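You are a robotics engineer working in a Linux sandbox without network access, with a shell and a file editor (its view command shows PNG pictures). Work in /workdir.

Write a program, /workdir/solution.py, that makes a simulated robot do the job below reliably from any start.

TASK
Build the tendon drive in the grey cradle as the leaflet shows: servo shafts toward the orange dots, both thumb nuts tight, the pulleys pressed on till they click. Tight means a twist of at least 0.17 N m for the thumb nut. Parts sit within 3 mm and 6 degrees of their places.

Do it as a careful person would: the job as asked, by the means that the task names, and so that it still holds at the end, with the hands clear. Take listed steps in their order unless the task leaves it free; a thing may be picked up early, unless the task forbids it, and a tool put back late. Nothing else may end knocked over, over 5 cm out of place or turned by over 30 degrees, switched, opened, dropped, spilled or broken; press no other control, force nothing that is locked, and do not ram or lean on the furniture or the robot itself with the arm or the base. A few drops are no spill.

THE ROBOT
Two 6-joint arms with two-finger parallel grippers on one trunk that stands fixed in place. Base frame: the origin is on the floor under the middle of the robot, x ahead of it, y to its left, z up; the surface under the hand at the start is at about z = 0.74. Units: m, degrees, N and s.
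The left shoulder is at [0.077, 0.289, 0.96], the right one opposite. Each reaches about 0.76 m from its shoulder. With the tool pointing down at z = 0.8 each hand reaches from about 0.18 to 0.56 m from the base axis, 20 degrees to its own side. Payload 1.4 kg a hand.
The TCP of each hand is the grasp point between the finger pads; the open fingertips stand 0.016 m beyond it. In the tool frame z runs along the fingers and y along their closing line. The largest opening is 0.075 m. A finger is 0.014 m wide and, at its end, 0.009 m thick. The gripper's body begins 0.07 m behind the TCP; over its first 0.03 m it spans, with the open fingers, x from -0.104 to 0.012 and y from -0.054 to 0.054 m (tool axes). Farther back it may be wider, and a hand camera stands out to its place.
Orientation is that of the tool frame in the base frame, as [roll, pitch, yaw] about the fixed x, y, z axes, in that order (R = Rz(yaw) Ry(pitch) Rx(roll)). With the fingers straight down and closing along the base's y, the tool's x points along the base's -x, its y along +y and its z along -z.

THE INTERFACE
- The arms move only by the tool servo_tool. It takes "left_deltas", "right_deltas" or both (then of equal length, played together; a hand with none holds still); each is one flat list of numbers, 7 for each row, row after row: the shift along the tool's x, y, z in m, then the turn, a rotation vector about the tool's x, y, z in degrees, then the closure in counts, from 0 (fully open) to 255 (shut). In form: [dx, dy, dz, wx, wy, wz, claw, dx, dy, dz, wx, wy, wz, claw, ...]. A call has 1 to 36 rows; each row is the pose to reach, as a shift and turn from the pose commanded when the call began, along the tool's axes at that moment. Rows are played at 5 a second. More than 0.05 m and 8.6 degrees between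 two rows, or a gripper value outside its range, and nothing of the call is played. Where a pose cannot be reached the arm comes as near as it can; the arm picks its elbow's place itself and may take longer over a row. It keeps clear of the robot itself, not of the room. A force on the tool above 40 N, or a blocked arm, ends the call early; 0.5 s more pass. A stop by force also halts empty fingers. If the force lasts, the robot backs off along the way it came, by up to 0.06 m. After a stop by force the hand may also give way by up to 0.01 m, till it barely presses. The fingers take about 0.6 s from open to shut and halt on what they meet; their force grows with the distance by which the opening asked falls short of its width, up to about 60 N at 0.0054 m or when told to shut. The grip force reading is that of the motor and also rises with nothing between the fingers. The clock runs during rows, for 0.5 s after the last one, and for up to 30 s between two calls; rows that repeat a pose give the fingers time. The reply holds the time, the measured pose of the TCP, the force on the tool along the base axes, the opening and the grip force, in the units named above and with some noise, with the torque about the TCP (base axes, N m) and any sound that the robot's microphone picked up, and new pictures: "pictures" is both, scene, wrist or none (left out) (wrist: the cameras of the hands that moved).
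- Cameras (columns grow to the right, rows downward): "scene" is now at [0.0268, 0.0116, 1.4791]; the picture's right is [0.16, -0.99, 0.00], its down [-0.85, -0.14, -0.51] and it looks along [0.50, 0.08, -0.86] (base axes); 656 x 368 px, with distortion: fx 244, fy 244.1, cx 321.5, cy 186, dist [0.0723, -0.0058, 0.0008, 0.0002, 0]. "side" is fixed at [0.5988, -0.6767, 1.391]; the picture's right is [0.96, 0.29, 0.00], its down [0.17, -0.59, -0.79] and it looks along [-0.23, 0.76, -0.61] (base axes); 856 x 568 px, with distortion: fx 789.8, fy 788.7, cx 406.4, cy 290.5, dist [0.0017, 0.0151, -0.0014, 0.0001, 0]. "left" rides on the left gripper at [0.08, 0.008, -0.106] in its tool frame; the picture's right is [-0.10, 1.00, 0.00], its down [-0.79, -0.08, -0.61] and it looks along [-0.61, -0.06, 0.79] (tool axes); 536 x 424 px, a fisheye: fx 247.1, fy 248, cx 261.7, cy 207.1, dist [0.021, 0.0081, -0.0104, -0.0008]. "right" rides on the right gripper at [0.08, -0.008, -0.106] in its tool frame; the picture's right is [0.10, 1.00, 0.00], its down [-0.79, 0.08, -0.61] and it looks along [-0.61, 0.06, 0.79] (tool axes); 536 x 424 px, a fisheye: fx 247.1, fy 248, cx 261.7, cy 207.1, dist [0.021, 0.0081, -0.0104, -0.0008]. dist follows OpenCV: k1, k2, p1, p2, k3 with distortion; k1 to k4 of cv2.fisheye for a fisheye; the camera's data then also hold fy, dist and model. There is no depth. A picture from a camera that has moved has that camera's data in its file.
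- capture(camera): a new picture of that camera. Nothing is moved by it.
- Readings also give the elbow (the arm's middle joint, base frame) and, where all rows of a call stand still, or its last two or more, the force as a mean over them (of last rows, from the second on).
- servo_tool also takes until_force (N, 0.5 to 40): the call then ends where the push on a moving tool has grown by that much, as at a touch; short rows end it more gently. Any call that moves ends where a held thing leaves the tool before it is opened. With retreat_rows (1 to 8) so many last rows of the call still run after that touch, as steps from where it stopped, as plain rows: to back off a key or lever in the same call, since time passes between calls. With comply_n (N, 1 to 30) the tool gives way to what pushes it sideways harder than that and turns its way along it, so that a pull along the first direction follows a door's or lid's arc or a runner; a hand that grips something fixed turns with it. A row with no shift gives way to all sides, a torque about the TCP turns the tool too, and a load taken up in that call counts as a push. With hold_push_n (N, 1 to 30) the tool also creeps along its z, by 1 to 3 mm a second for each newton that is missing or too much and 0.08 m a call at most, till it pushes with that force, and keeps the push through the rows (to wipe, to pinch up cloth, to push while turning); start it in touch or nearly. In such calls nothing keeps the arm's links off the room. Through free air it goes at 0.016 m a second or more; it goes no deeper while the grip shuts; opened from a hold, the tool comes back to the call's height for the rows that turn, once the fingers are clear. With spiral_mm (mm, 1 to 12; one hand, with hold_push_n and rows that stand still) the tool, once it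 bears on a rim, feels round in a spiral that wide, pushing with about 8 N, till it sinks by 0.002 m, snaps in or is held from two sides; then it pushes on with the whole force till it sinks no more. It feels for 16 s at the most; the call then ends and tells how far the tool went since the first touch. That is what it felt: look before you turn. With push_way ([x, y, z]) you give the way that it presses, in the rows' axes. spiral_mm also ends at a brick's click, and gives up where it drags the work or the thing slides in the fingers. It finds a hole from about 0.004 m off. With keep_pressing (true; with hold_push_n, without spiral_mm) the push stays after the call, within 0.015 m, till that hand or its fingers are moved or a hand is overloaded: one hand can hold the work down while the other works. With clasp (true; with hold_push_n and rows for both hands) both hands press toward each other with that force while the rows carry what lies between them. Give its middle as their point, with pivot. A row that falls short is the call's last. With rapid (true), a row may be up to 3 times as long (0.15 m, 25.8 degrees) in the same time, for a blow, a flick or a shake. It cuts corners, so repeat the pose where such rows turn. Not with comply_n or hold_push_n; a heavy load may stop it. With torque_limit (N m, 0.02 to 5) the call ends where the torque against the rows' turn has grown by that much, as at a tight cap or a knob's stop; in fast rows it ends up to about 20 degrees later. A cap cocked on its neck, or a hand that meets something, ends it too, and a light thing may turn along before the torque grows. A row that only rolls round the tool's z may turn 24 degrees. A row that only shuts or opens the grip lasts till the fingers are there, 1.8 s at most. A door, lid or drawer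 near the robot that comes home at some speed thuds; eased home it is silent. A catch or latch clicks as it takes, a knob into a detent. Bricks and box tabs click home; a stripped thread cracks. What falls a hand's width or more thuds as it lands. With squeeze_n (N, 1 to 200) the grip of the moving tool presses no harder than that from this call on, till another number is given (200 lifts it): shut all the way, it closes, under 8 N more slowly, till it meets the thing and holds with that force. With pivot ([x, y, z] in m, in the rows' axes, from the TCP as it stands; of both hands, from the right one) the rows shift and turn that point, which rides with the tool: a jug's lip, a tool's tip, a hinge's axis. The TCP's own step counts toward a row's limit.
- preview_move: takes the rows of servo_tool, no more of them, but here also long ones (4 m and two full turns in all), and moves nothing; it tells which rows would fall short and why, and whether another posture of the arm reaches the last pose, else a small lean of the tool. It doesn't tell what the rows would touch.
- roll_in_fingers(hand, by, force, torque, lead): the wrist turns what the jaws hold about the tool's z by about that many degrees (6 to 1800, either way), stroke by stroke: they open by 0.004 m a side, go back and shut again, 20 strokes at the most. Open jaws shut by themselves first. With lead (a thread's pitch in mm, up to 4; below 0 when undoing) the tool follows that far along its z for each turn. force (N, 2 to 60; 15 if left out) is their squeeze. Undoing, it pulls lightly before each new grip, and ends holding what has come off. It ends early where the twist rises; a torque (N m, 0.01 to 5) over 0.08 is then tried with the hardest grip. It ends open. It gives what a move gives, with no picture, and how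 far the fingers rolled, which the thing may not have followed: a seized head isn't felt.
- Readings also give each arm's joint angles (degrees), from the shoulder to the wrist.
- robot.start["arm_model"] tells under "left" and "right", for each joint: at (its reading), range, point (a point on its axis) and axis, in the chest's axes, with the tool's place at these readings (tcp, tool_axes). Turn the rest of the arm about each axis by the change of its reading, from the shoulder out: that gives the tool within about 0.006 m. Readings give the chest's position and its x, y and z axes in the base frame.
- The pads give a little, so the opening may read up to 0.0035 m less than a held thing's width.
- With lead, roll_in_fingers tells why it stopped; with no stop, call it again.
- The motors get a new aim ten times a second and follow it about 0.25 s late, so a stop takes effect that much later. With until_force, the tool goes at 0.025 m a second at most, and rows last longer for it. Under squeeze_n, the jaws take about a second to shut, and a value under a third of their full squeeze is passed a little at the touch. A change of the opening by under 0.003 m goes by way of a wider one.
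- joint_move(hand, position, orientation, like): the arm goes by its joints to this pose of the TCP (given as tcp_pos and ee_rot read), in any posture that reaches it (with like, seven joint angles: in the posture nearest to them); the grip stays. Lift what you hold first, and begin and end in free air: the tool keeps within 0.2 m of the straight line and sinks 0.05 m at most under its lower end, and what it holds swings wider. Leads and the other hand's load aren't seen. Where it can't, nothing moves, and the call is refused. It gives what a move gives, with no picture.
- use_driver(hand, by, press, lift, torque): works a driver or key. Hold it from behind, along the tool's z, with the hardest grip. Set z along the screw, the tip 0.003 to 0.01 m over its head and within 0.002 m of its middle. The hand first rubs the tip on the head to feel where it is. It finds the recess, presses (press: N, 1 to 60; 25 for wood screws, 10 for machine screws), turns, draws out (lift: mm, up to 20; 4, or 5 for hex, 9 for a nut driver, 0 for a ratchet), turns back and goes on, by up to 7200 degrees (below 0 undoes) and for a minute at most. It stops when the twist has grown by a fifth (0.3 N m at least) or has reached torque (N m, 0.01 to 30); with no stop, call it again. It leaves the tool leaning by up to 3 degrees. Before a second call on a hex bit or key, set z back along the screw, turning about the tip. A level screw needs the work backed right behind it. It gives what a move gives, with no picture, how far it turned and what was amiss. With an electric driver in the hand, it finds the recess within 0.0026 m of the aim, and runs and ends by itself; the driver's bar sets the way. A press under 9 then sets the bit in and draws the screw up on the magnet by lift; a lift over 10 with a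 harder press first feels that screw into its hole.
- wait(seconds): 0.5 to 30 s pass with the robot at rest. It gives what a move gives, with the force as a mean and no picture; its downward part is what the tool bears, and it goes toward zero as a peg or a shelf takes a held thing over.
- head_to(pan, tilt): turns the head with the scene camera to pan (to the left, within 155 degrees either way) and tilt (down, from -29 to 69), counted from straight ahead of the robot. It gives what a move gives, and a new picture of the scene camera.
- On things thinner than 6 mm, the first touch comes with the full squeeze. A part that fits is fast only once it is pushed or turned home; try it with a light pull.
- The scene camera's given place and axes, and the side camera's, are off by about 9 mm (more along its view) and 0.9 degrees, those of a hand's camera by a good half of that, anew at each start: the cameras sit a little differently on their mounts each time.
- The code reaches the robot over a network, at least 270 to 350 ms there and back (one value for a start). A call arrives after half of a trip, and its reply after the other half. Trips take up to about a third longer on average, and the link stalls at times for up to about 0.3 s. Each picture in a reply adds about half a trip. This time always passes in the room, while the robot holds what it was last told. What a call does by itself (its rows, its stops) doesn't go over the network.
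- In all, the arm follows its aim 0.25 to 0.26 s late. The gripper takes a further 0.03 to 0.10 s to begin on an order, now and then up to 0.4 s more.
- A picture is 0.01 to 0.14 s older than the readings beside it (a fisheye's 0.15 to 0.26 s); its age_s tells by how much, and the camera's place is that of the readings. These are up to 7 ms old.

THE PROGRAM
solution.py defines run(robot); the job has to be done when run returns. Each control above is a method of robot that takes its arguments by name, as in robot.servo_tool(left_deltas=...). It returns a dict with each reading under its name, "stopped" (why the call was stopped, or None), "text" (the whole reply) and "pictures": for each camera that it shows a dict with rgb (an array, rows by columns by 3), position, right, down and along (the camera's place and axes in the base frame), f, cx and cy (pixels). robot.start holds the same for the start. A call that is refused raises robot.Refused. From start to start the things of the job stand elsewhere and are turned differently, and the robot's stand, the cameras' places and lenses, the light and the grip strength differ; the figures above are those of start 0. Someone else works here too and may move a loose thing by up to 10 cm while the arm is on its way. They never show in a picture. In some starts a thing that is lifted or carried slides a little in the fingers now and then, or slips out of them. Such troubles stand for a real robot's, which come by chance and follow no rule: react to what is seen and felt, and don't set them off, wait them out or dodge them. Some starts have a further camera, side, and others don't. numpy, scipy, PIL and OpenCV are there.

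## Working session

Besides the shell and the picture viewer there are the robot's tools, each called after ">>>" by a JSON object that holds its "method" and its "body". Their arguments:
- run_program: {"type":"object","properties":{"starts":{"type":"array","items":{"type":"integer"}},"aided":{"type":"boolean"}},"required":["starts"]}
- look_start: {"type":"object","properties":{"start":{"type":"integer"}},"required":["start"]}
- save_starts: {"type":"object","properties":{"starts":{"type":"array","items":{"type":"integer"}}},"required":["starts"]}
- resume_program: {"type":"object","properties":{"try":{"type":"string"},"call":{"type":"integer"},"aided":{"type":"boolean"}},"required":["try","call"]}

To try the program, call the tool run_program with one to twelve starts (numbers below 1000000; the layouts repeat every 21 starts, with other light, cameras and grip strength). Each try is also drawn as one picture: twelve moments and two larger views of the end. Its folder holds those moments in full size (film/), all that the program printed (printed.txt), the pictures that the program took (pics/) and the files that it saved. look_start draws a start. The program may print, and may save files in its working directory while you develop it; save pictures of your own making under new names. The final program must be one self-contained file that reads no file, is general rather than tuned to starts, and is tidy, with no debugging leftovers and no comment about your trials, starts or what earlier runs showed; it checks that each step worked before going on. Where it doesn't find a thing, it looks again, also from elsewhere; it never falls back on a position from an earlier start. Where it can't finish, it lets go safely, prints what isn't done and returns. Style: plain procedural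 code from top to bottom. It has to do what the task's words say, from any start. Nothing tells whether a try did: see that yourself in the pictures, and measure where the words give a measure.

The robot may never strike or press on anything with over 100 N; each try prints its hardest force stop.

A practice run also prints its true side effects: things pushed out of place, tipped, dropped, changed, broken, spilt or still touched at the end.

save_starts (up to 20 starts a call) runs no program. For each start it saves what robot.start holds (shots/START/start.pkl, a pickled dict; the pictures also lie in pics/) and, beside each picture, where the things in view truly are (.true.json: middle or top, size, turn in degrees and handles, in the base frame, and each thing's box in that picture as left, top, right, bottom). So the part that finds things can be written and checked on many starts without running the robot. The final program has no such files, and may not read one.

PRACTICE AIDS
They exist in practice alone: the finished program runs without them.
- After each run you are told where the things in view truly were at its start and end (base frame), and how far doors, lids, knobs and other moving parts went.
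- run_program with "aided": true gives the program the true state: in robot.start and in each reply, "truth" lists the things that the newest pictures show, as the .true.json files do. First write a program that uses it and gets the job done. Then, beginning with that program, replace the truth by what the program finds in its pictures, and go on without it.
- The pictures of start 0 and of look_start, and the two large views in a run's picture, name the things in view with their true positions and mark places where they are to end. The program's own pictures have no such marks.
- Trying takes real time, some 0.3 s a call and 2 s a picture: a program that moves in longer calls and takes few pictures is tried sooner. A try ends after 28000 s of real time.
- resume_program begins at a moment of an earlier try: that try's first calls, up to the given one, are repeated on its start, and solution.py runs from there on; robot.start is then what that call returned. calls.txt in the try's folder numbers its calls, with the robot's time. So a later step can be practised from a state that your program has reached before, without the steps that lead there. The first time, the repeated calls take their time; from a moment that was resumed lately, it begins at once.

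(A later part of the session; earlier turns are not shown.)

```bash
cd /workdir; wc -l dev/src/*.py; cat dev/build.py; cat dev/ed.py; cat dev/devtail.py
```

```text
  116 dev/src/1_geometry.py
  141 dev/src/2_shapes.py
  320 dev/src/3_vision.py
  203 dev/src/4_planning.py
  208 dev/src/5_arms.py
  209 dev/src/6_survey.py
  371 dev/src/7_handling.py
   90 dev/src/8_run.py
 1658 total
import sys,glob,re
src=''.join(open(f).read() for f in sorted(glob.glob('/workdir/dev/src/*.py')))
if len(sys.argv)>1 and sys.argv[1]=='final':
    src=''.join(l for l in src.splitlines(True) if not l.rstrip().endswith('# dev'))
    src=re.sub(r'\n{4,}','\n\n\n',src)
else:
    for extra in sys.argv[1:]: src+='\n\n'+open(extra).read()
    src+=open('/workdir/dev/devtail.py').read()
open('/workdir/solution.py','w').write(src)
compile(src,'solution.py','exec')
def sub(f,a,b,n=1):
    import glob
    p=glob.glob('/workdir/dev/src/%s*.py'%f)[0];s=open(p).read();assert s.count(a)>=1,(f,a);assert n==0 or s.count(a)==n,(f,a,s.count(a));open(p,'w').write(s.replace(a,b))


# ================================================================ development only
import pickle, time, traceback
DEV = {"calls": 0, "shown": 0, "time": 0.0, "log": [], "notes": open("notes.txt", "w")}
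np.set_printoptions(suppress=True, linewidth=200, legacy="1.25")


def mm(value, digits=1):
    return np.round(np.asarray(value) * 1e3, digits)


def note(*words):
    print("%d %.0fs" % (DEV["calls"], DEV["time"]), *words, file=DEV["notes"], flush=True)


def sound(arm):
    return [line for line in arm["reply"]["text"].split("\n") if not any(line.startswith(key) for key in ("time_s", "left_", "right_", "chest", "head"))]


CP = {0:(.436,0),1:(.486,.05),2:(.436,0),3:(.486,0),4:(.486,.05),5:(.436,0),6:(.385,.15),7:(.436,0),8:(.536,0),9:(.486,.05),10:(.436,.15),11:(.486,.15),12:(.486,0),13:(.385,.05),14:(.486,0),15:(.436,.05),16:(.486,0),17:(.436,.10),18:(.385,.10),19:(.385,.05),20:(.436,.10)}
TRUE_NAMES = {"servo": ("servo", 0.025), "plate": ("clamp plate", 0.0025), "nut": ("thumb nut", 0.0065), "pulley": ("tendon pulley", 0.007)}


def truth_miss(arm, thing):
    truth, job = arm["reply"].get("truth"), DEV.get("job")
    if not truth or not job:
        return ""
    cradle = job["built"][0]["pose"]
    if "CP" not in DEV:
        DEV["CP"] = min(CP.values(), key=lambda p: np.linalg.norm(cradle[:2, 3] - p))
    name, height = TRUE_NAMES[thing["kind"]]
    mine = carry(frame([*DEV["CP"], 0.74]) @ inv(cradle) @ thing["pose"], [0, 0, height])
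    near = [t for t in truth if t["name"] == name]
    if not near:
        return "no truth"
    t = min(near, key=lambda t: np.linalg.norm(mine - t["centre"]))
    return "ERR %s true %s tilt %s" % (mm(mine - t["centre"]), mm(np.subtract(t["centre"], [*DEV["CP"], 0.74 + height]), 1), t["tilt"])


def true_yaw(arm, axis, new=True):
    if "truth" not in arm["robot"].start:
        return 0
    if new:
        look(arm)
    return ([round(t["yaw"]) for t in arm["reply"].get("truth", []) if t["name"] == "thumb nut" and abs(t["centre"][1] - axis[1]) < 0.03 and t["centre"][2] > 0.78] + [None])[0]


def tell(move):
    g = move["thing"]["pose"] @ move["approach"]
    more = "/%.0f/r%.0f/s%.0f" % (carry(move["grasp"], PADS)[1] * 1e3, np.degrees(np.arcsin(g[2, 1])), apart(move["grasp"], move["approach"])[1]) if move["thing"]["kind"] == "plate" else "e" * bool(move["width"] > 0.05)
    note("MOVE", move["thing"]["kind"] + (str(move["thing"]["fall"]).replace(" ", "") if any(move["thing"]["fall"]) else ""), mm(move["thing"]["pose"][:2, 3], 0), round(yaw_of(move["thing"]["pose"])), move["arm"]["hand"], "tilt", "%.0f%s" % (np.degrees(np.arcsin(-g[2, 0])), more),
         "width", mm(move["width"]), "->", move["place"], mm(move["goal"][:2, 3], 0), round(yaw_of(move["goal"])), "cost", round(move["cost"], 1))


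def show(tag, view, things, others=()):
    scale = 2
    image = cv2.resize((255 * (np.clip(view["rgb"] * 0.85, 0, 255) / 255) ** 0.7).astype(np.uint8), None, fx=scale, fy=scale, interpolation=cv2.INTER_CUBIC)
    for thing in things:
        own, _, _, weight = edges_of(view, thing, list(things) + list(others), 3.0)
        for (u, v), w in zip((project(view, carry(thing["pose"], own)) + 0.5) * scale - 0.5, weight):
            cv2.circle(image, (int(u * 16), int(v * 16)), 10, (0, 255, 0) if w > 0.9 else (0, 160, 255), -1, cv2.LINE_AA, 4)
    name = "v%03d_%s" % (DEV["calls"], tag)
    cv2.imwrite(name + ".jpg", image[..., ::-1], [cv2.IMWRITE_JPEG_QUALITY, 88])
    slim = {key: value for key, value in view.items() if key in ("pose", "lens", "gap")}
    DEV["log"].append({"show": name, "view": slim, "picture": DEV["picture"], "things": pickle.loads(pickle.dumps(list(things))), "others": pickle.loads(pickle.dumps(list(others))),
                       "arms": {arm["hand"]: pickle.loads(pickle.dumps({key: arm[key] for key in ("mount", "offsets", "trim", "load")})) for arm in DEV.get("arms", ())}})


def checkpoint(job, move, tag):
    note("CHECKPOINT", tag)
    DEV["job"] = job
    robot = job["robot"]
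    for holder in (job, *job["arms"]):
        holder["robot"] = None
    for arm in job["arms"]:
        arm["reply"] = dict(arm["reply"], pictures={})
    pickle.dump((job, move), open("state%03d.pkl" % DEV["calls"], "wb"))
    for holder in (job, *job["arms"]):
        holder["robot"] = robot


def restore(robot, name):
    job, move = pickle.loads(name) if isinstance(name, bytes) else pickle.load(open(name, "rb"))
    for holder in (job, *job["arms"]):
        holder["robot"] = robot
    DEV["arms"], DEV["job"] = job["arms"], job
    return job, move


class Logged:
    def __init__(self, robot):
        self.robot, self.start, self.Refused = robot, robot.start, robot.Refused

    def __getattr__(self, name):
        def call(**words):
            reply = getattr(self.robot, name)(**words)
            DEV["calls"] += 1
            DEV["time"] = reply.get("time_s", DEV["time"])
            for camera, picture in reply.get("pictures", {}).items():
                DEV["picture"] = dict(picture, rgb=cv2.imencode(".png", picture["rgb"])[1])
            DEV["log"].append({"call": DEV["calls"], "name": name, "words": words, "reply": dict(reply, pictures={})})
            return reply
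        return call


real_run, real_new_arm = run, new_arm


def new_arm(robot, hand):
    arm = real_new_arm(robot, hand)
    DEV.setdefault("arms", []).append(arm)
    return arm


def run(robot):
    began = time.time()
    try:
        real_run(Logged(robot))
    except Exception:
        note(traceback.format_exc())
        print(traceback.format_exc().splitlines()[-1][:150])
    finally:
        pickle.dump(DEV["log"], open("log.pkl", "wb"))
        print("calls", DEV["calls"], "sim", DEV["time"], "real", round(time.time() - began), "cpu", round(time.process_time()))
```

```bash
cd /workdir; cat dev/src/7_handling.py
```

```text
# ---------------------------------------------------------------- taking and putting parts

CARRYING_GRIP = 32
IN_FINGERS = (0.7, 0.3, 2.0, 0.5, 1.5, 0.5)
AFTER_TOUCH = (2.0, 0.5, 0.2, 0.5, 1.5, 0.5)
SLID = (100, 0, 0, 0, 300, 0)  # how these spreads grow with a slide
SLIDE = {"servo": 0.017, "plate": 0.009, "nut": 0.009, "pulley": 0.009}  # how far a part can slide and still be held


def inspect(job, move):
    """Measures the part of a move and its neighbours with a hand's camera. Gives the part."""
    thing, kind = move["thing"], move["thing"]["kind"]
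    if thing.get("perched"):
        return thing
    job["loose"] = without(job["loose"], thing)
    sights = []
    for turn in (0, 70, -70):  # what is not clear from one side is looked at from others
        view = look_at(job, middle_of(thing), move["arm"], frame(turn=yawed(turn)) @ thing["pose"] @ move["approach"])
        sights.append((identify(view, thing, job["built"] + job["loose"], job["drops"].get(kind)) if view else dict(thing, share=0.0), view))
        found = sights[-1][0]  # dev
        note("  inspect", round(found["share"], 2), mm(middle_of(found) - middle_of(thing)), round(apart(found["pose"], thing["pose"])[1]), found["fall"])  # dev
        view and show("inspect", view, [found], job["built"])  # dev
        if not DOUBTFUL < sights[-1][0]["share"] < SURE:
            break
    found, view = max(sights, key=lambda sight: sight[0]["share"])
    relief = relief_of(job["ground"], job["built"] + job["loose"])
    dropped = kind in job["drops"] and apart(job["drops"][kind], thing["pose"])[0] < 0.2
    if found.get("perched") or dropped and soundness(found, relief) < 0.65:
        found = max([found] + rummage(job, kind, middle_of(thing)), key=lambda each: soundness(each, relief) + 0.1 * (each is not found))
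    if found.get("perched") and found["share"] > 0.45:
        job["loose"].append(found)
        return found
    distance, angle = apart(found["pose"], thing["pose"])
    if found["share"] < (DOUBTFUL if distance < 0.008 and angle < 20 else SURE):
        job["in vain"][kind].append(middle_of(thing))
        raise Setback(f"the {kind} is not where it was")
    for other in job["loose"]:
        if other["kind"] == "rest" and kind == "plate" and not other.get("bare"):
            other["pose"] = raised(found["pose"], -REST_HEIGHT)
        elif other["kind"] != "rest" and apart(other["pose"], found["pose"])[0] < 0.13:
            seen = locate(view, other, job["built"] + job["loose"] + [found], 0.012, 10, ON_TABLE_NEARBY)
            other.update(dict(seen, pose=raised(seen["pose"], (other["pose"] - seen["pose"])[2, 3])) if seen["share"] > 0.7 else {})
    job["loose"].append(dict(found, measured=True))
    return job["loose"][-1]


def measure_load(job, arm, view):
    """Fits the held part in a picture. Till it has touched the work, it may have slid in the fingers."""
    tool, load = tool_of(arm), arm["load"]
    about = frame(carry(tool, PADS), yawed(yaw_of(tool[:, 1:]) - 90))
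    slides = [0, *[ENTRY["pulley"]] * (load["kind"] == "pulley")] if load["touched"] else [0, -0.004, *np.arange(0.004, SLIDE[load["kind"]], 0.004)]
    spreads = np.add(AFTER_TOUCH if load["touched"] else IN_FINGERS, np.outer(np.abs(slides), SLID))
    spreads[:, 4] *= 0.25 if load["kind"] in ROUND else 1
    fits = [fit([view], thing_at(load["kind"], raised(tool @ load["taken"], -slide)), job["built"] + job["loose"], about, spread, (4, 3, 2, 2))
            for slide, spread in zip(slides, spreads)]
    seen = fits[np.argmax([each["share"] - 10 * abs(slide) for each, slide in zip(fits, slides)])]
    change = inv(about) @ seen["pose"] @ inv(tool @ load["taken"]) @ about  # dev
    note("    load", [round(each["share"], 2) for each in fits], mm(change[:3, 3]), np.round(np.degrees(rotvec(change)), 1), "gap", mm(gap_of(arm)), truth_miss(arm, seen))  # dev
    show("load", view, [seen], job["built"])  # dev
    if seen["share"] > 0.3:
        load["pose"] = inv(tool) @ seen["pose"]


def clearance_at(arm, pose):
    """How high over the table the gripper is at a pose."""
    return gripper_at(pose, gap_of(arm))[:, 2].min() - TABLE


def touch_table(arm, pose):
    """Sets the open fingertips lightly on the table under a pose, and trims the arm's readings by that. Gives the change."""
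    on_table = raised(pose, -clearance_at(arm, pose))
    steer(arm, on_table, 0.005)
    go(arm, bearing(arm, on_table, 3.5), 0.004)
    change = -clearance_at(arm, tool_of(arm))
    note("    table", mm(-change), arm["reply"][arm["hand"] + "_wrist_force"])  # dev
    if change < -0.0105:
        raise Setback("the hand stopped short of the table")
    arm["trim"] = raised(arm["trim"], change)
    go(arm, raised(tool_of(arm), 0.005))
    return change


def grips(arm, move):
    """Whether the fingers stand as far apart as the part of a move is wide."""
    return -0.0045 < gap_of(arm) - move["width"] < 0.0015


def within_reach(arm, pose, leeway):
    """The pose, drawn toward the shoulder by up to a leeway if the elbow would be too straight."""
    way = (shoulder_of(arm["hand"]) - pose[:3, 3]) * [1, 1, 0]
    for step in np.arange(0, leeway, 0.0005):
        nearer = frame(step * way / np.linalg.norm(way)) @ pose
        if joints_for(arm["hand"], nearer)[2] > 25 and np.isfinite(strain_at(arm, nearer)):
            return nearer
    raise Setback("the part is out of this grasp's reach")


def take(arm, move, pose):
    """Grips the part that lies at a pose and lifts it."""
    target = pose @ move["approach"]
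    settle(arm, within_reach(arm, target, 0.005), 0.0012)
    grip(arm, CARRYING_GRIP)
    note("  gripped", mm(gap_of(arm)), mm(move["width"]), arm["reply"][arm["hand"] + "_grip_force"], mm((tool_of(arm) - target)[:3, 3]))  # dev
    if not grips(arm, move):
        raise Setback(f"the fingers missed the {move['thing']['kind']}")
    taken = frame((inv(tool_of(arm)) @ target)[:3, 3] * [1, 0, 1]) @ inv(move["grasp"])
    arm["load"] = dict(thing_at(move["thing"]["kind"], taken), taken=taken, touched=False, opening=move["gap"], origin=move["origin"])
    arm["clicked"] = False
    rise(arm, HOVER)


def fetch(job, move):
    """Comes down on the part of a move, sighting it from above and from between the fingers, and takes it up."""
    arm, thing, approach = move["arm"], move["thing"], move["approach"]
    job["loose"] = without(job["loose"], thing)
    others, height_spread = job["built"] + job["loose"], 2.5
    make_way(job, arm)
    arm["opening"] = move["gap"]
    travel(arm, raised(thing["pose"] @ approach, HOVER))
    above = look(arm)
    thing = locate(above, thing, others, 0.015, 0)
    note("  sight", round(thing["share"], 2), mm((thing["pose"] - move["thing"]["pose"])[:3, 3]), truth_miss(arm, thing))  # dev
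    show("above", above, [thing], others)  # dev
    if thing["share"] < DOUBTFUL:
        raise Setback(f"the {thing['kind']} is not where it was")
    arm["failed"].append(thing["pose"] @ approach)
    target = within_reach(arm, thing["pose"] @ approach, 0.015)
    settle(arm, raised(target, 0.02), 0.002)
    heights = gripper_at(target, move["gap"])[:, 2] - TABLE
    if heights.min() < 0.005 and GRIPPER[heights.argmin(), 2] > 0 and not thing.get("perched"):
        above["pose"], height_spread = raised(above["pose"], touch_table(arm, target)), 0.3
        thing = locate(above, thing, others, 0.008, 0)
    else:
        steer(arm, raised(target, 0.003), 0.008)
    close, about, spread = look(arm), frame(middle_of(thing)), (3, 3, height_spread, 0.01, 0.01, 3)
    alone = fit([close], thing, others, about, spread, (8, 5, 3, 2, 2))  # dev
    if len(edges_of(close, thing, others)[0]) > 20 and fit([close], thing, others, about, spread, (8, 5, 3, 2, 2))["share"] < 0.12:
        show("close", close, [alone], others)  # dev
        raise Setback(f"the {thing['kind']} is not where it was")
    before = thing  # dev
    thing = fit([above, close], thing, others, about, spread, (8, 5, 3, 2, 2))
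    note("  sight", round(alone["share"], 2), round(thing["share"], 2), mm((alone["pose"] - before["pose"])[:3, 3]), mm((thing["pose"] - before["pose"])[:3, 3]), truth_miss(arm, thing))  # dev
    show("close", close, [thing], others)  # dev
    for rest in loose_of(job, "rest") if thing["kind"] == "plate" else ():
        rest["bare"] = True
    move["origin"] = thing["pose"] @ approach @ inv(move["grasp"])
    take(arm, move, thing["pose"])
    arm["failed"].pop()


def draw_nearer(job, plate):
    """Hooks the fingers behind one rail of the rest, and draws it a little toward the arm with the plate on it."""
    rest = frame([*plate["pose"][:2, 3], TABLE], yawed((yaw_of(plate["pose"]) + 90) % 180 - 90))
    hooks = rest @ [grasp_at(heading, tilt, (0.046, y), 0.006) for y in (-0.062, 0.062) for heading in range(-20, 21, 10) for tilt in (45, 50)]
    reliefs, way = reliefs_of(job["ground"], job["built"] + [thing for thing in job["loose"] if thing["kind"] in SMALL]), -rest[:3, 0]
    costs = np.array([costs_at(arm, hooks, 0.003, reliefs) + costs_at(arm, frame(0.056 * way) @ hooks, 0.003, reliefs) for arm in job["arms"]])
    if np.isinf(costs.min()):
        raise Setback("the plate is out of the hands' reach")
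    arm, hook = job["arms"][costs.min(1).argmin()], hooks[costs.min(0).argmin()]
    note("  hook", np.round(costs.min(1), 1), mm(hook[:3, 3]), np.round(joints_for(arm["hand"], hook)))  # dev
    make_way(job, arm)
    arm["opening"] = 0.003
    travel(arm, raised(hook, HOVER))
    seen = locate(look(arm), plate, job["built"] + job["loose"], 0.008, 0)
    note("  sight", round(seen["share"], 2), mm((seen["pose"] - plate["pose"])[:3, 3]), truth_miss(arm, seen))  # dev
    if seen["share"] < DOUBTFUL:
        raise Setback("the plate is not where it was")
    steer(arm, seen["pose"] @ inv(plate["pose"]) @ hook, 0.01)
    job["drawn"] = True
    for _ in range(4):
        if apart(tool_of(arm), aim_of(arm))[0] < 0.012:
            go(arm, frame(0.014 * way) @ aim_of(arm), 0.004)
            note("    drawn", mm((tool_of(arm) - aim_of(arm))[:3, 3]), arm["reply"][arm["hand"] + "_wrist_force"])  # dev
            show("drawn", look(arm), [], [])  # dev
            note([(t["name"], t["centre"], t["yaw"], t["tilt"]) for t in arm["reply"].get("truth", []) if "plate" in t["name"]])  # dev
    go(arm, frame(-0.004 * way) @ tool_of(arm))
    rise(arm, HOVER)


def holding_at(arm, pose):
    """The tool's pose that has the held part at a pose."""
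    return pose @ inv(arm["load"]["pose"])


def let_go(arm, opening):
    """Takes the strain off the arm, opens the fingers and lifts them clear."""
    if arm["load"]:
        go(arm, tool_of(arm))
    arm["load"] = None
    open_to(arm, opening)
    rise(arm, 0.04)


def set_down(job, arm, goal):
    """Lowers the held part over a pose till it or the fingers touch, and lets it go."""
    kind, opening = arm["load"]["kind"], arm["load"]["opening"]
    travel(arm, raised(holding_at(arm, goal), HOVER))
    measure_load(job, arm, look(arm))
    low = raised(holding_at(arm, goal), max(0, -clearance_at(arm, holding_at(arm, goal))))
    steer(arm, raised(low, 0.008))
    steer(arm, low, 0.005)
    go(arm, bearing(arm, low, 3.5), 0.004)
    note("  set down", mm((load_of(arm)["pose"] - goal)[:3, 3]))  # dev
    let_go(arm, opening)
    if goal[2, 2] > 0.9:
        job["loose"].append(dict(thing_at(kind, frame(goal[:3, 3], yawed(yaw_of(goal)))), measured=True))
    else:
        job["drops"][kind] = goal
    show("down", look(arm), job["loose"][-1:], [])  # dev


# ---------------------------------------------------------------- fitting parts in the cradle

ENTRY = {"servo": 0.018, "plate": 0.0165, "nut": 0.0117, "pulley": 0.006}  # how high over its place a part first meets the work
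HOME = {"servo": 0.009, "plate": 0.0045, "nut": 0.009}  # under what height it is home; a pulley must click
PRESS = {"servo": 4, "plate": 5, "nut": 3, "pulley": 16}
LEANS = ((2, 0), (-2, 0), (0, 2), (0, -2), (0, 0), (3, 3), (-3, -3), (3, -3), (-3, 3))  # mm, for a pulley that sits on its shaft off the middle
PROBES = ((0, 0), (0, 0), (0, 0), (2, 0), (-2, 0), (0, 1.5), (0, -1.5), (4, 0), (-4, 0), (0, 0), (2, 0), (-2, 0))  # mm along and across the view
TIGHT = 0.29  # the twist to which the nuts are turned, over that of a free one, in N m


def miss_of(arm, goal):
    """How far the held part lies from a goal."""
    return (load_of(arm)["pose"] - goal)[:3, 3]


def report(arm, goal, tag):  # dev
    note("   ", tag, mm((load_of(arm)["pose"] - goal)[:3, 3]), np.round(np.degrees(rotvec(inv(goal) @ load_of(arm)["pose"])), 1), "F", arm["reply"][arm["hand"] + "_wrist_force"], "click" * arm["clicked"])  # dev


def press_home(arm, goal):
    """Eases and presses a pulley that is on its shaft, leaning it to each side in turn, till it clicks."""
    for count, lean in enumerate(LEANS):
        if arm["clicked"]:
            return
        pose = holding_at(arm, frame(np.array([*lean, 0]) / 1e3) @ goal)
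        go(arm, raised(pose, 0.002), 0.008)
        go(arm, bearing(arm, pose, PRESS["pulley"] + count), 0.008)
        report(arm, goal, f"leaned{count}")  # dev
        note("      ", truth_miss(dict(arm, reply=look(arm) and arm["reply"]), thing_at("pulley", goal)))  # dev


def insert(job, arm, goal):
    """Lowers the held part into its place and presses it home. Where it lands on the work instead, that
    tells how low it sits in the fingers, and the camera tells how to aim better."""
    load, lead = arm["load"], np.zeros(3)
    kind, entry = load["kind"], ENTRY[load["kind"]]
    measure_load(job, arm, look_at_work(job, arm))
    steer(arm, holding_at(arm, raised(goal, entry + 0.008)))
    measure_load(job, arm, look_at_work(job, arm))
    for probe in PROBES:
        aim = frame(lead + yawed(yaw_of(tool_of(arm)[:, 1:]) - 90) @ [*probe, 0] / 1e3) @ goal
        settle(arm, holding_at(arm, raised(aim, entry + 0.004)))
        report(arm, goal, "lined")  # dev
        steer(arm, holding_at(arm, raised(aim, entry - 0.003)), 0.003)
        go(arm, bearing(arm, holding_at(arm, raised(aim, entry)), 3), 0.004)
        report(arm, goal, "landed")  # dev
        if miss_of(arm, goal)[2] < entry - 0.003 or kind == "pulley":
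            go(arm, bearing(arm, holding_at(arm, raised(aim, 0)), PRESS[kind]), 0.005)
            report(arm, goal, "pressed")  # dev
            if kind != "pulley" and miss_of(arm, goal)[2] < HOME[kind] and np.linalg.norm(miss_of(arm, aim)[:2]) < 0.005:
                return
            if kind == "pulley" and miss_of(arm, goal)[2] < -0.0015:
                press_home(arm, aim)
            if not arm["clicked"]:
                go(arm, bearing(arm, holding_at(arm, raised(aim, entry)), 2), 0.008)
            if arm["clicked"] and kind == "pulley":
                return
        load["taken"] = load["pose"] = inv(tool_of(arm)) @ raised(load_of(arm)["pose"], entry - miss_of(arm, goal)[2])
        load["touched"] = True
        measure_load(job, arm, look_at_work(job, arm))
        report(arm, goal, "stuck")  # dev
        if kind == "pulley" and (arm["clicked"] or miss_of(arm, goal)[2] < entry / 2 and np.linalg.norm(miss_of(arm, goal)[:2]) < 0.004):
            press_home(arm, goal)
            return
        lead = np.clip(-0.5 * miss_of(arm, aim), -0.0012, 0.0012) * [1, 1, 0]
        go(arm, raised(tool_of(arm), 0.009), 0.008)
    raise Setback(f"the {kind} does not go in")


def turn_gently(arm, begin, axis, degrees, limit):
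    """Turns the held nut clockwise in small steps, till the twist stays over a limit or the grip slips. Gives the twists."""
    twists, gap = [], gap_of(arm)
    for angle in range(5, degrees + 1, 5):
        if play(arm, [spun(begin, axis, -angle)] * 3) or gap_of(arm) < gap - 0.0012:
            break
        twists.append(arm["reply"][arm["hand"] + "_torque"][2])
        if len(twists) > 2 and np.median(twists[-3:]) > limit:
            break
    note("    twists", twists, mm(gap), mm(gap_of(arm)), mm(carry(tool_of(arm), PADS) - axis), true_yaw(arm, axis) if limit < 9 else "")  # dev
    return twists


def start_nut(arm, goal):
    """Starts the held nut on its thread, and notes the twist of a nut that runs free."""
    twists = turn_gently(arm, bearing(arm, holding_at(arm, raised(goal, 0.0057)), 2), goal[:3, 3], 35, np.inf)
    arm["free twist"], arm["load"] = np.median(twists or arm["free twist"]), None


def screw_down(arm, move):
    """Runs the nut down its stud stroke by stroke with a light grip, and tightens it with a hard one."""
    axis, stroke, low = move["goal"][:3, 3], min(round(STROKE_COST / move["ease"]), 210), move["goal"] @ move["grasp"]
    high, angles = raised(low, 0.003), np.linspace(0, -stroke, int(stroke / 22) + 2)
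    seated, twists, free = False, [], arm["free twist"]
    for _ in range(4000 // stroke + 10):
        open_to(arm, move["width"] + 0.01)
        turned = (yaw_of(high[:, 1:]) - yaw_of(tool_of(arm)[:, 1:]) + 20) % 360 - 21
        play(arm, [spun(high, axis, angle) for angle in angles[angles > -turned][::-1]], rapid=True)
        settle(arm, low) if seated else steer(arm, high)
        grip(arm, 200 if seated else 25)
        if not grips(arm, move):
            raise Setback("the fingers missed the nut on its stud")
        if seated:
            twists += turn_gently(arm, aim_of(arm), axis, min(stroke, 60), free + TIGHT)
            if np.median(twists[-3:]) > free + TIGHT or len(twists) > 40 and np.median(twists[-9:]) > free + 0.8 * TIGHT:
                return
            seated = np.mean(twists[-6:]) > free + 0.08
        else:
            seated, twists = play(arm, [spun(high, axis, angle) for angle in angles[1:]], rapid=True, torque_limit=0.15), [0.0] * 2
            note("    stroke", stroke, round(turned), seated, arm["reply"][arm["hand"] + "_torque"][2], mm(gap_of(arm)), mm(carry(tool_of(arm), PADS) - axis))  # dev
    raise Setback("the nut does not come tight")


def seen_in_cradle(job, move):
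    """Looks from above for the part of a move at its place, or else over it. Gives it as seen, and whether it sits."""
    arm, kind, goal = move["arm"], move["thing"]["kind"], move["goal"]
    view, others = look_at_work(job, arm), job["built"] + job["loose"]
    fits = [fit([view], thing_at(kind, raised(goal, share * ENTRY[kind])), others, goal, (3, 3, 3, 2, 2, 3), (6, 4, 3, 2)) for share in (0, 0.5, 1)]
    sits = fits[0]["share"] > 0.35 and apart(fits[0]["pose"], goal)[0] < 0.003
    note("  check", [round(seen["share"], 2) for seen in fits], mm((fits[0]["pose"] - goal)[:3, 3]), np.round(np.degrees(rotvec(inv(goal) @ fits[0]["pose"])), 1), truth_miss(arm, thing_at(kind, goal)))  # dev
    show("check", view, fits[:1], job["built"])  # dev
    return fits[0] if sits else max(fits, key=lambda seen: seen["share"]), sits and (kind != "pulley" or arm["clicked"])


def install(job, move):
    """Fits the part of a move in its place, lets it go and looks whether it sits."""
    arm, kind, goal = move["arm"], move["thing"]["kind"], move["goal"]
    if arm["load"]:
        arm["trim"] = np.eye(4)
        travel(arm, raised(holding_at(arm, goal), ENTRY[kind] + 0.025))
    job["begun"] = move
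    if arm["load"]:
        insert(job, arm, goal)
    if kind == "nut":
        if arm["load"]:
            start_nut(arm, goal)
        screw_down(arm, move)
    let_go(arm, move["width"] + LOOSE)
    if not seen_in_cradle(job, move)[1]:
        raise Setback(f"the {kind} does not sit in its place")
    job["built"].append(dict(thing_at(kind, goal), place=move["place"]))
    job["begun"] = None


def go_on_with(job, move):
    """Looks again at a place where a fitting went wrong. A part that lies there is taken up and fitted anew,
    unless it is a nut on its stud or a pulley that has clicked home."""
    arm, kind, goal = move["arm"], move["thing"]["kind"], move["goal"]
    make_way(job, arm)
    arm["opening"], arm["trim"], job["begun"] = move["width"] + LOOSE, np.eye(4), None
    travel(arm, raised(goal @ move["grasp"], 0.04))
    seen, sits = seen_in_cradle(job, move)
    if seen["share"] < 0.3:
        raise Setback(f"the {kind} is no longer at its place")
    pose = frame(seen["pose"][:3, 3], goal[:3, :3])
    steer(arm, raised(pose @ move["grasp"], 0.003), 0.015)
    if not (kind == "pulley" and sits or kind == "nut" and np.linalg.norm((pose - goal)[:2, 3]) < 0.003):
        take(arm, dict(move, approach=move["grasp"]), pose)
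    install(job, move)
```

```bash
cd /workdir; cat dev/src/5_arms.py
```

```text
# ---------------------------------------------------------------- moving an arm

FRICTION = np.array([0.12, 0.38, 0.25, 0.28, 0.13, 0.19])  # by how much each joint trails its command
STIFFNESS = np.radians([75, 75, 75, 11, 11, 11])  # N m for each degree
TRAVEL_HEIGHT = TABLE + 0.08


class Setback(Exception):
    """A step has not worked."""


def read_pose(reply, hand):
    return frame(reply[hand + "_tcp_pos"], Rotation.from_euler("xyz", reply[hand + "_ee_rot"], degrees=True).as_matrix())


def new_arm(robot, hand):
    read = read_pose(robot.start, hand)
    mount = inv(read) @ view_of(robot.start["pictures"][hand])["pose"]
    return {"robot": robot, "hand": hand, "reply": robot.start, "command": read, "opening": 0.075, "offsets": np.zeros(6),
            "trim": np.eye(4), "mount": mount, "load": None, "parked": False, "clicked": False, "failed": [], "free twist": 0.05}


def as_true(arm, read):
    return arm["trim"] @ pose_at(arm["hand"], joints_for(arm["hand"], read) + arm["offsets"])


def as_read(arm, true):
    return pose_at(arm["hand"], joints_for(arm["hand"], inv(arm["trim"]) @ true) - arm["offsets"])


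def tool_of(arm):
    return as_true(arm, read_pose(arm["reply"], arm["hand"]))


def aim_of(arm):
    return as_true(arm, arm["command"])


def gap_of(arm):
    return arm["reply"][arm["hand"] + "_finger_gap"]


def load_of(arm):
    """The held part where it is now."""
    return thing_at(arm["load"]["kind"], tool_of(arm) @ arm["load"]["pose"])


def play(arm, poses, **options):
    """Commands the true poses, one to a row. Tells whether a twist ended it; any other stop is a setback."""
    hand, arm["parked"], count = arm["hand"], False, 7 if options.get("rapid") else 20
    for first in range(0, len(poses), count):
        goals = [as_read(arm, pose) for pose in poses[first:first + count]]
        steps = [inv(arm["command"]) @ goal for goal in goals]
        rows = [float(value) for step in steps for value in (*step[:3, 3], *np.degrees(rotvec(step)), round(255 - 3400 * arm["opening"]))]
        reply = arm["robot"].servo_tool(**{hand + "_deltas": rows}, **options)
        arm.update(reply=reply, command=goals[-1], clicked=arm["clicked"] or "snap" in reply["text"])
        if reply["stopped"] or "out of reach" in reply["text"]:
            arm["command"] = read_pose(reply, hand)
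            distance, angle = apart(arm["command"], goals[-1])
            note("    SHORT", mm(distance), round(angle, 1), sound(arm)[1:])  # dev
            if "the torque grew" in reply["text"] or "left the tool" in reply["text"] and not arm["load"]:
                return True
            if reply["stopped"] and "blocked" not in reply["text"] or distance > 0.02 or angle > 5:
                raise Setback(f"the {hand} arm did not get there: {reply['stopped'] or 'out of reach'}")
        if arm["load"] and gap_of(arm) < 0.01:
            raise Setback(f"the {arm['load']['kind']} has slipped out of the fingers")
    return False


def path(poses, step=0.035):
    """Rows that lead through the poses from the first on, none longer than step."""
    rows = []
    for begin, end in zip(poses, poses[1:]):
        distance, angle = apart(begin, end)
        count = int(max(distance / step, angle / 7)) + 1
        rows += [between(begin, end, (k + 1) / count) for k in range(count)]
    return rows


def go(arm, goal, step=0.035):
    play(arm, path([aim_of(arm), goal], step) + [goal])


def rise(arm, height):
    """Lifts the tool straight up by a height, or as far as the joints allow."""
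    poses = np.array([raised(tool_of(arm), step) for step in np.linspace(0, height, 9)])
    go(arm, poses[np.cumprod(np.isfinite(strain_at(arm, poses[1:]))).sum()], 0.015)


def open_to(arm, opening):
    arm["opening"] = opening
    play(arm, [aim_of(arm)] * 2)


def grip(arm, force):
    arm["opening"] = 0.0
    play(arm, [tool_of(arm)] * 2, squeeze_n=force)


def steer(arm, goal, step=0.02):
    """Goes straight to a pose, commanding each joint as far beyond it as it will trail."""
    now, wanted, aim = (joints_for(arm["hand"], pose) for pose in (tool_of(arm), goal, aim_of(arm)))
    way = np.sign(wanted - now) * (np.abs(wanted - now) > 0.04)
    go(arm, pose_at(arm["hand"], wanted + np.where(way, way * np.clip(way * (aim - now), FRICTION, 5 * FRICTION), aim - now)), step)


def settle(arm, goal, tolerance=0.001):
    """Steers to a pose in free air till the readings agree with it."""
    for _ in range(4):
        steer(arm, goal)
        distance, angle = apart(tool_of(arm), goal)
        if distance < tolerance and angle < 0.6:
            break
    note("    settled", _ + 1, mm(tool_of(arm)[:3, 3] - goal[:3, 3]), round(angle, 2))  # dev


def bearing(arm, pose, force):
    """The command with which the soft arm, held up at a pose, presses straight down with a force."""
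    joints = joints_for(arm["hand"], pose)
    levers = np.array([(pose_at(arm["hand"], joints + step) - pose)[2] @ [*PADS, 1] for step in 0.01 * np.eye(6)]) / np.radians(0.01)
    return pose_at(arm["hand"], joints - force * levers / STIFFNESS)


def lowest_at(arm, pose):
    """The height of the lowest point of the gripper and of what it holds; over the robot's stand, points count as lower."""
    points = gripper_at(pose, 0.075)
    if arm["load"]:
        bounds = BOUNDS[arm["load"]["kind"]]
        points = np.vstack([points, carry(pose @ arm["load"]["pose"], list(itertools.product(*zip(bounds["lo"], bounds["hi"]))))])
    return (points[:, 2] - (points[:, 0] < STAND_FRONT) * (STAND_TOP - TRAVEL_HEIGHT)).min()


def travel(arm, goal):
    """Goes to a pose by the joints, with the shoulder raised as far as it takes to pass over all things."""
    begin, end = joints_for(arm["hand"], aim_of(arm)), joints_for(arm["hand"], goal)
    distance, angle = apart(aim_of(arm), goal)
    poses = []
    for joints in np.linspace(begin, end, int(max(distance / 0.03, np.abs(end - begin).max() / 6)) + 2) if distance > 0.02 or angle > 12 else ():
        while lowest_at(arm, pose_at(arm["hand"], joints)) < TRAVEL_HEIGHT:
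            joints = joints - [0, 0.3, 0, 0, 0, 0]
        poses.append(pose_at(arm["hand"], joints))
    play(arm, path([aim_of(arm), *poses, goal], 0.045) + [goal])


def park(arm):
    """Takes the arm out of the head camera's way."""
    if not arm["parked"]:
        pose = frame([0.27, 0.3 * SIDE[arm["hand"]], 1.14], tool_turn(0, 38))
        arm["trim"] = np.eye(4)
        travel(arm, as_true(arm, pose))
        turn = Rotation.from_matrix(pose[:3, :3]).as_euler("xyz", degrees=True)
        arm["reply"] = arm["robot"].joint_move(hand=arm["hand"], position=pose[:3, 3].tolist(), orientation=turn.tolist(),
                                               like=list(arm["reply"][arm["hand"] + "_joint angles"]))
        arm["command"], arm["parked"] = pose, True


def look(arm):
    """A picture from the hand's camera, placed where that truly is."""
    play(arm, [aim_of(arm)], pictures="wrist")
    view = dict(view_of(arm["reply"]["pictures"][arm["hand"]]), pose=tool_of(arm) @ arm["mount"], gap=gap_of(arm))
    hide_fingers(view, arm["mount"], view["gap"])
    return view


def look_at_work(job, arm):
    """A picture of the cradle, by which the arm's readings are trimmed."""
    view, cradle = look(arm), job["built"][0]
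    others = job["built"] + job["loose"] + ([load_of(arm)] if arm["load"] else [])
    about = frame([*tool_of(arm)[:2, 3], TABLE + 0.03])
    seen = fit([view], cradle, others, about, (2, 2, 2, 0.5, 0.5, 0.5), (8, 5, 3, 2, 2))
    change = inv(about) @ cradle["pose"] @ inv(seen["pose"]) @ about  # dev
    note("    work", round(seen["share"], 2), mm(change[:3, 3]), np.round(np.degrees(rotvec(change)), 1))  # dev
    if seen["share"] > 0.4:
        arm["trim"] = cradle["pose"] @ inv(seen["pose"]) @ arm["trim"]
    return dict(view, pose=tool_of(arm) @ arm["mount"])


def make_way(job, arm=None):
    """Parks all arms but the given one."""
    for other in without(job["arms"], arm):
        park(other)


def viewpoints(job, arm, point, distance):
    """Tool poses from which the camera sees a point, from the rightmost heading to the leftmost, each as steep as can be."""
    outward, poses = np.degrees(np.arctan2(*(point - shoulder_of(arm["hand"]))[1::-1])), []
    relief = reliefs_of(job["ground"], [])[-1]
    for heading in outward + np.arange(-60, 61, 10):
        choices = [frame(point - distance * turn[:, 2], turn) for turn in (tool_turn(heading, tilt) for tilt in range(5, 56, 5))]
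        choices = np.array([raised(pose, max(0, TRAVEL_HEIGHT + 0.01 - lowest_at(arm, pose))) for pose in choices])
        points = gripper_at(choices, 0.075)
        free = (points[..., 2] - TABLE > pixels_at(relief, cells_of(points))).all(-1)
        poses += list(choices[free & (strain_at(arm, choices) < 2.5)][:1])
    return poses


def look_at(job, point, arm, like):
    """A picture of a point from nearby; if it can be, by the given arm and with the tool turned like a given pose."""
    for distance, arm in itertools.product((0.1, 0.17, 0.26), [arm] + without(job["arms"], arm)):
        poses = viewpoints(job, arm, point, distance)
        if poses:
            make_way(job, arm)
            arm["opening"] = 0.06
            travel(arm, min(poses, key=lambda pose: apart(pose, like)[1]))
            return look(arm)
    return None
```

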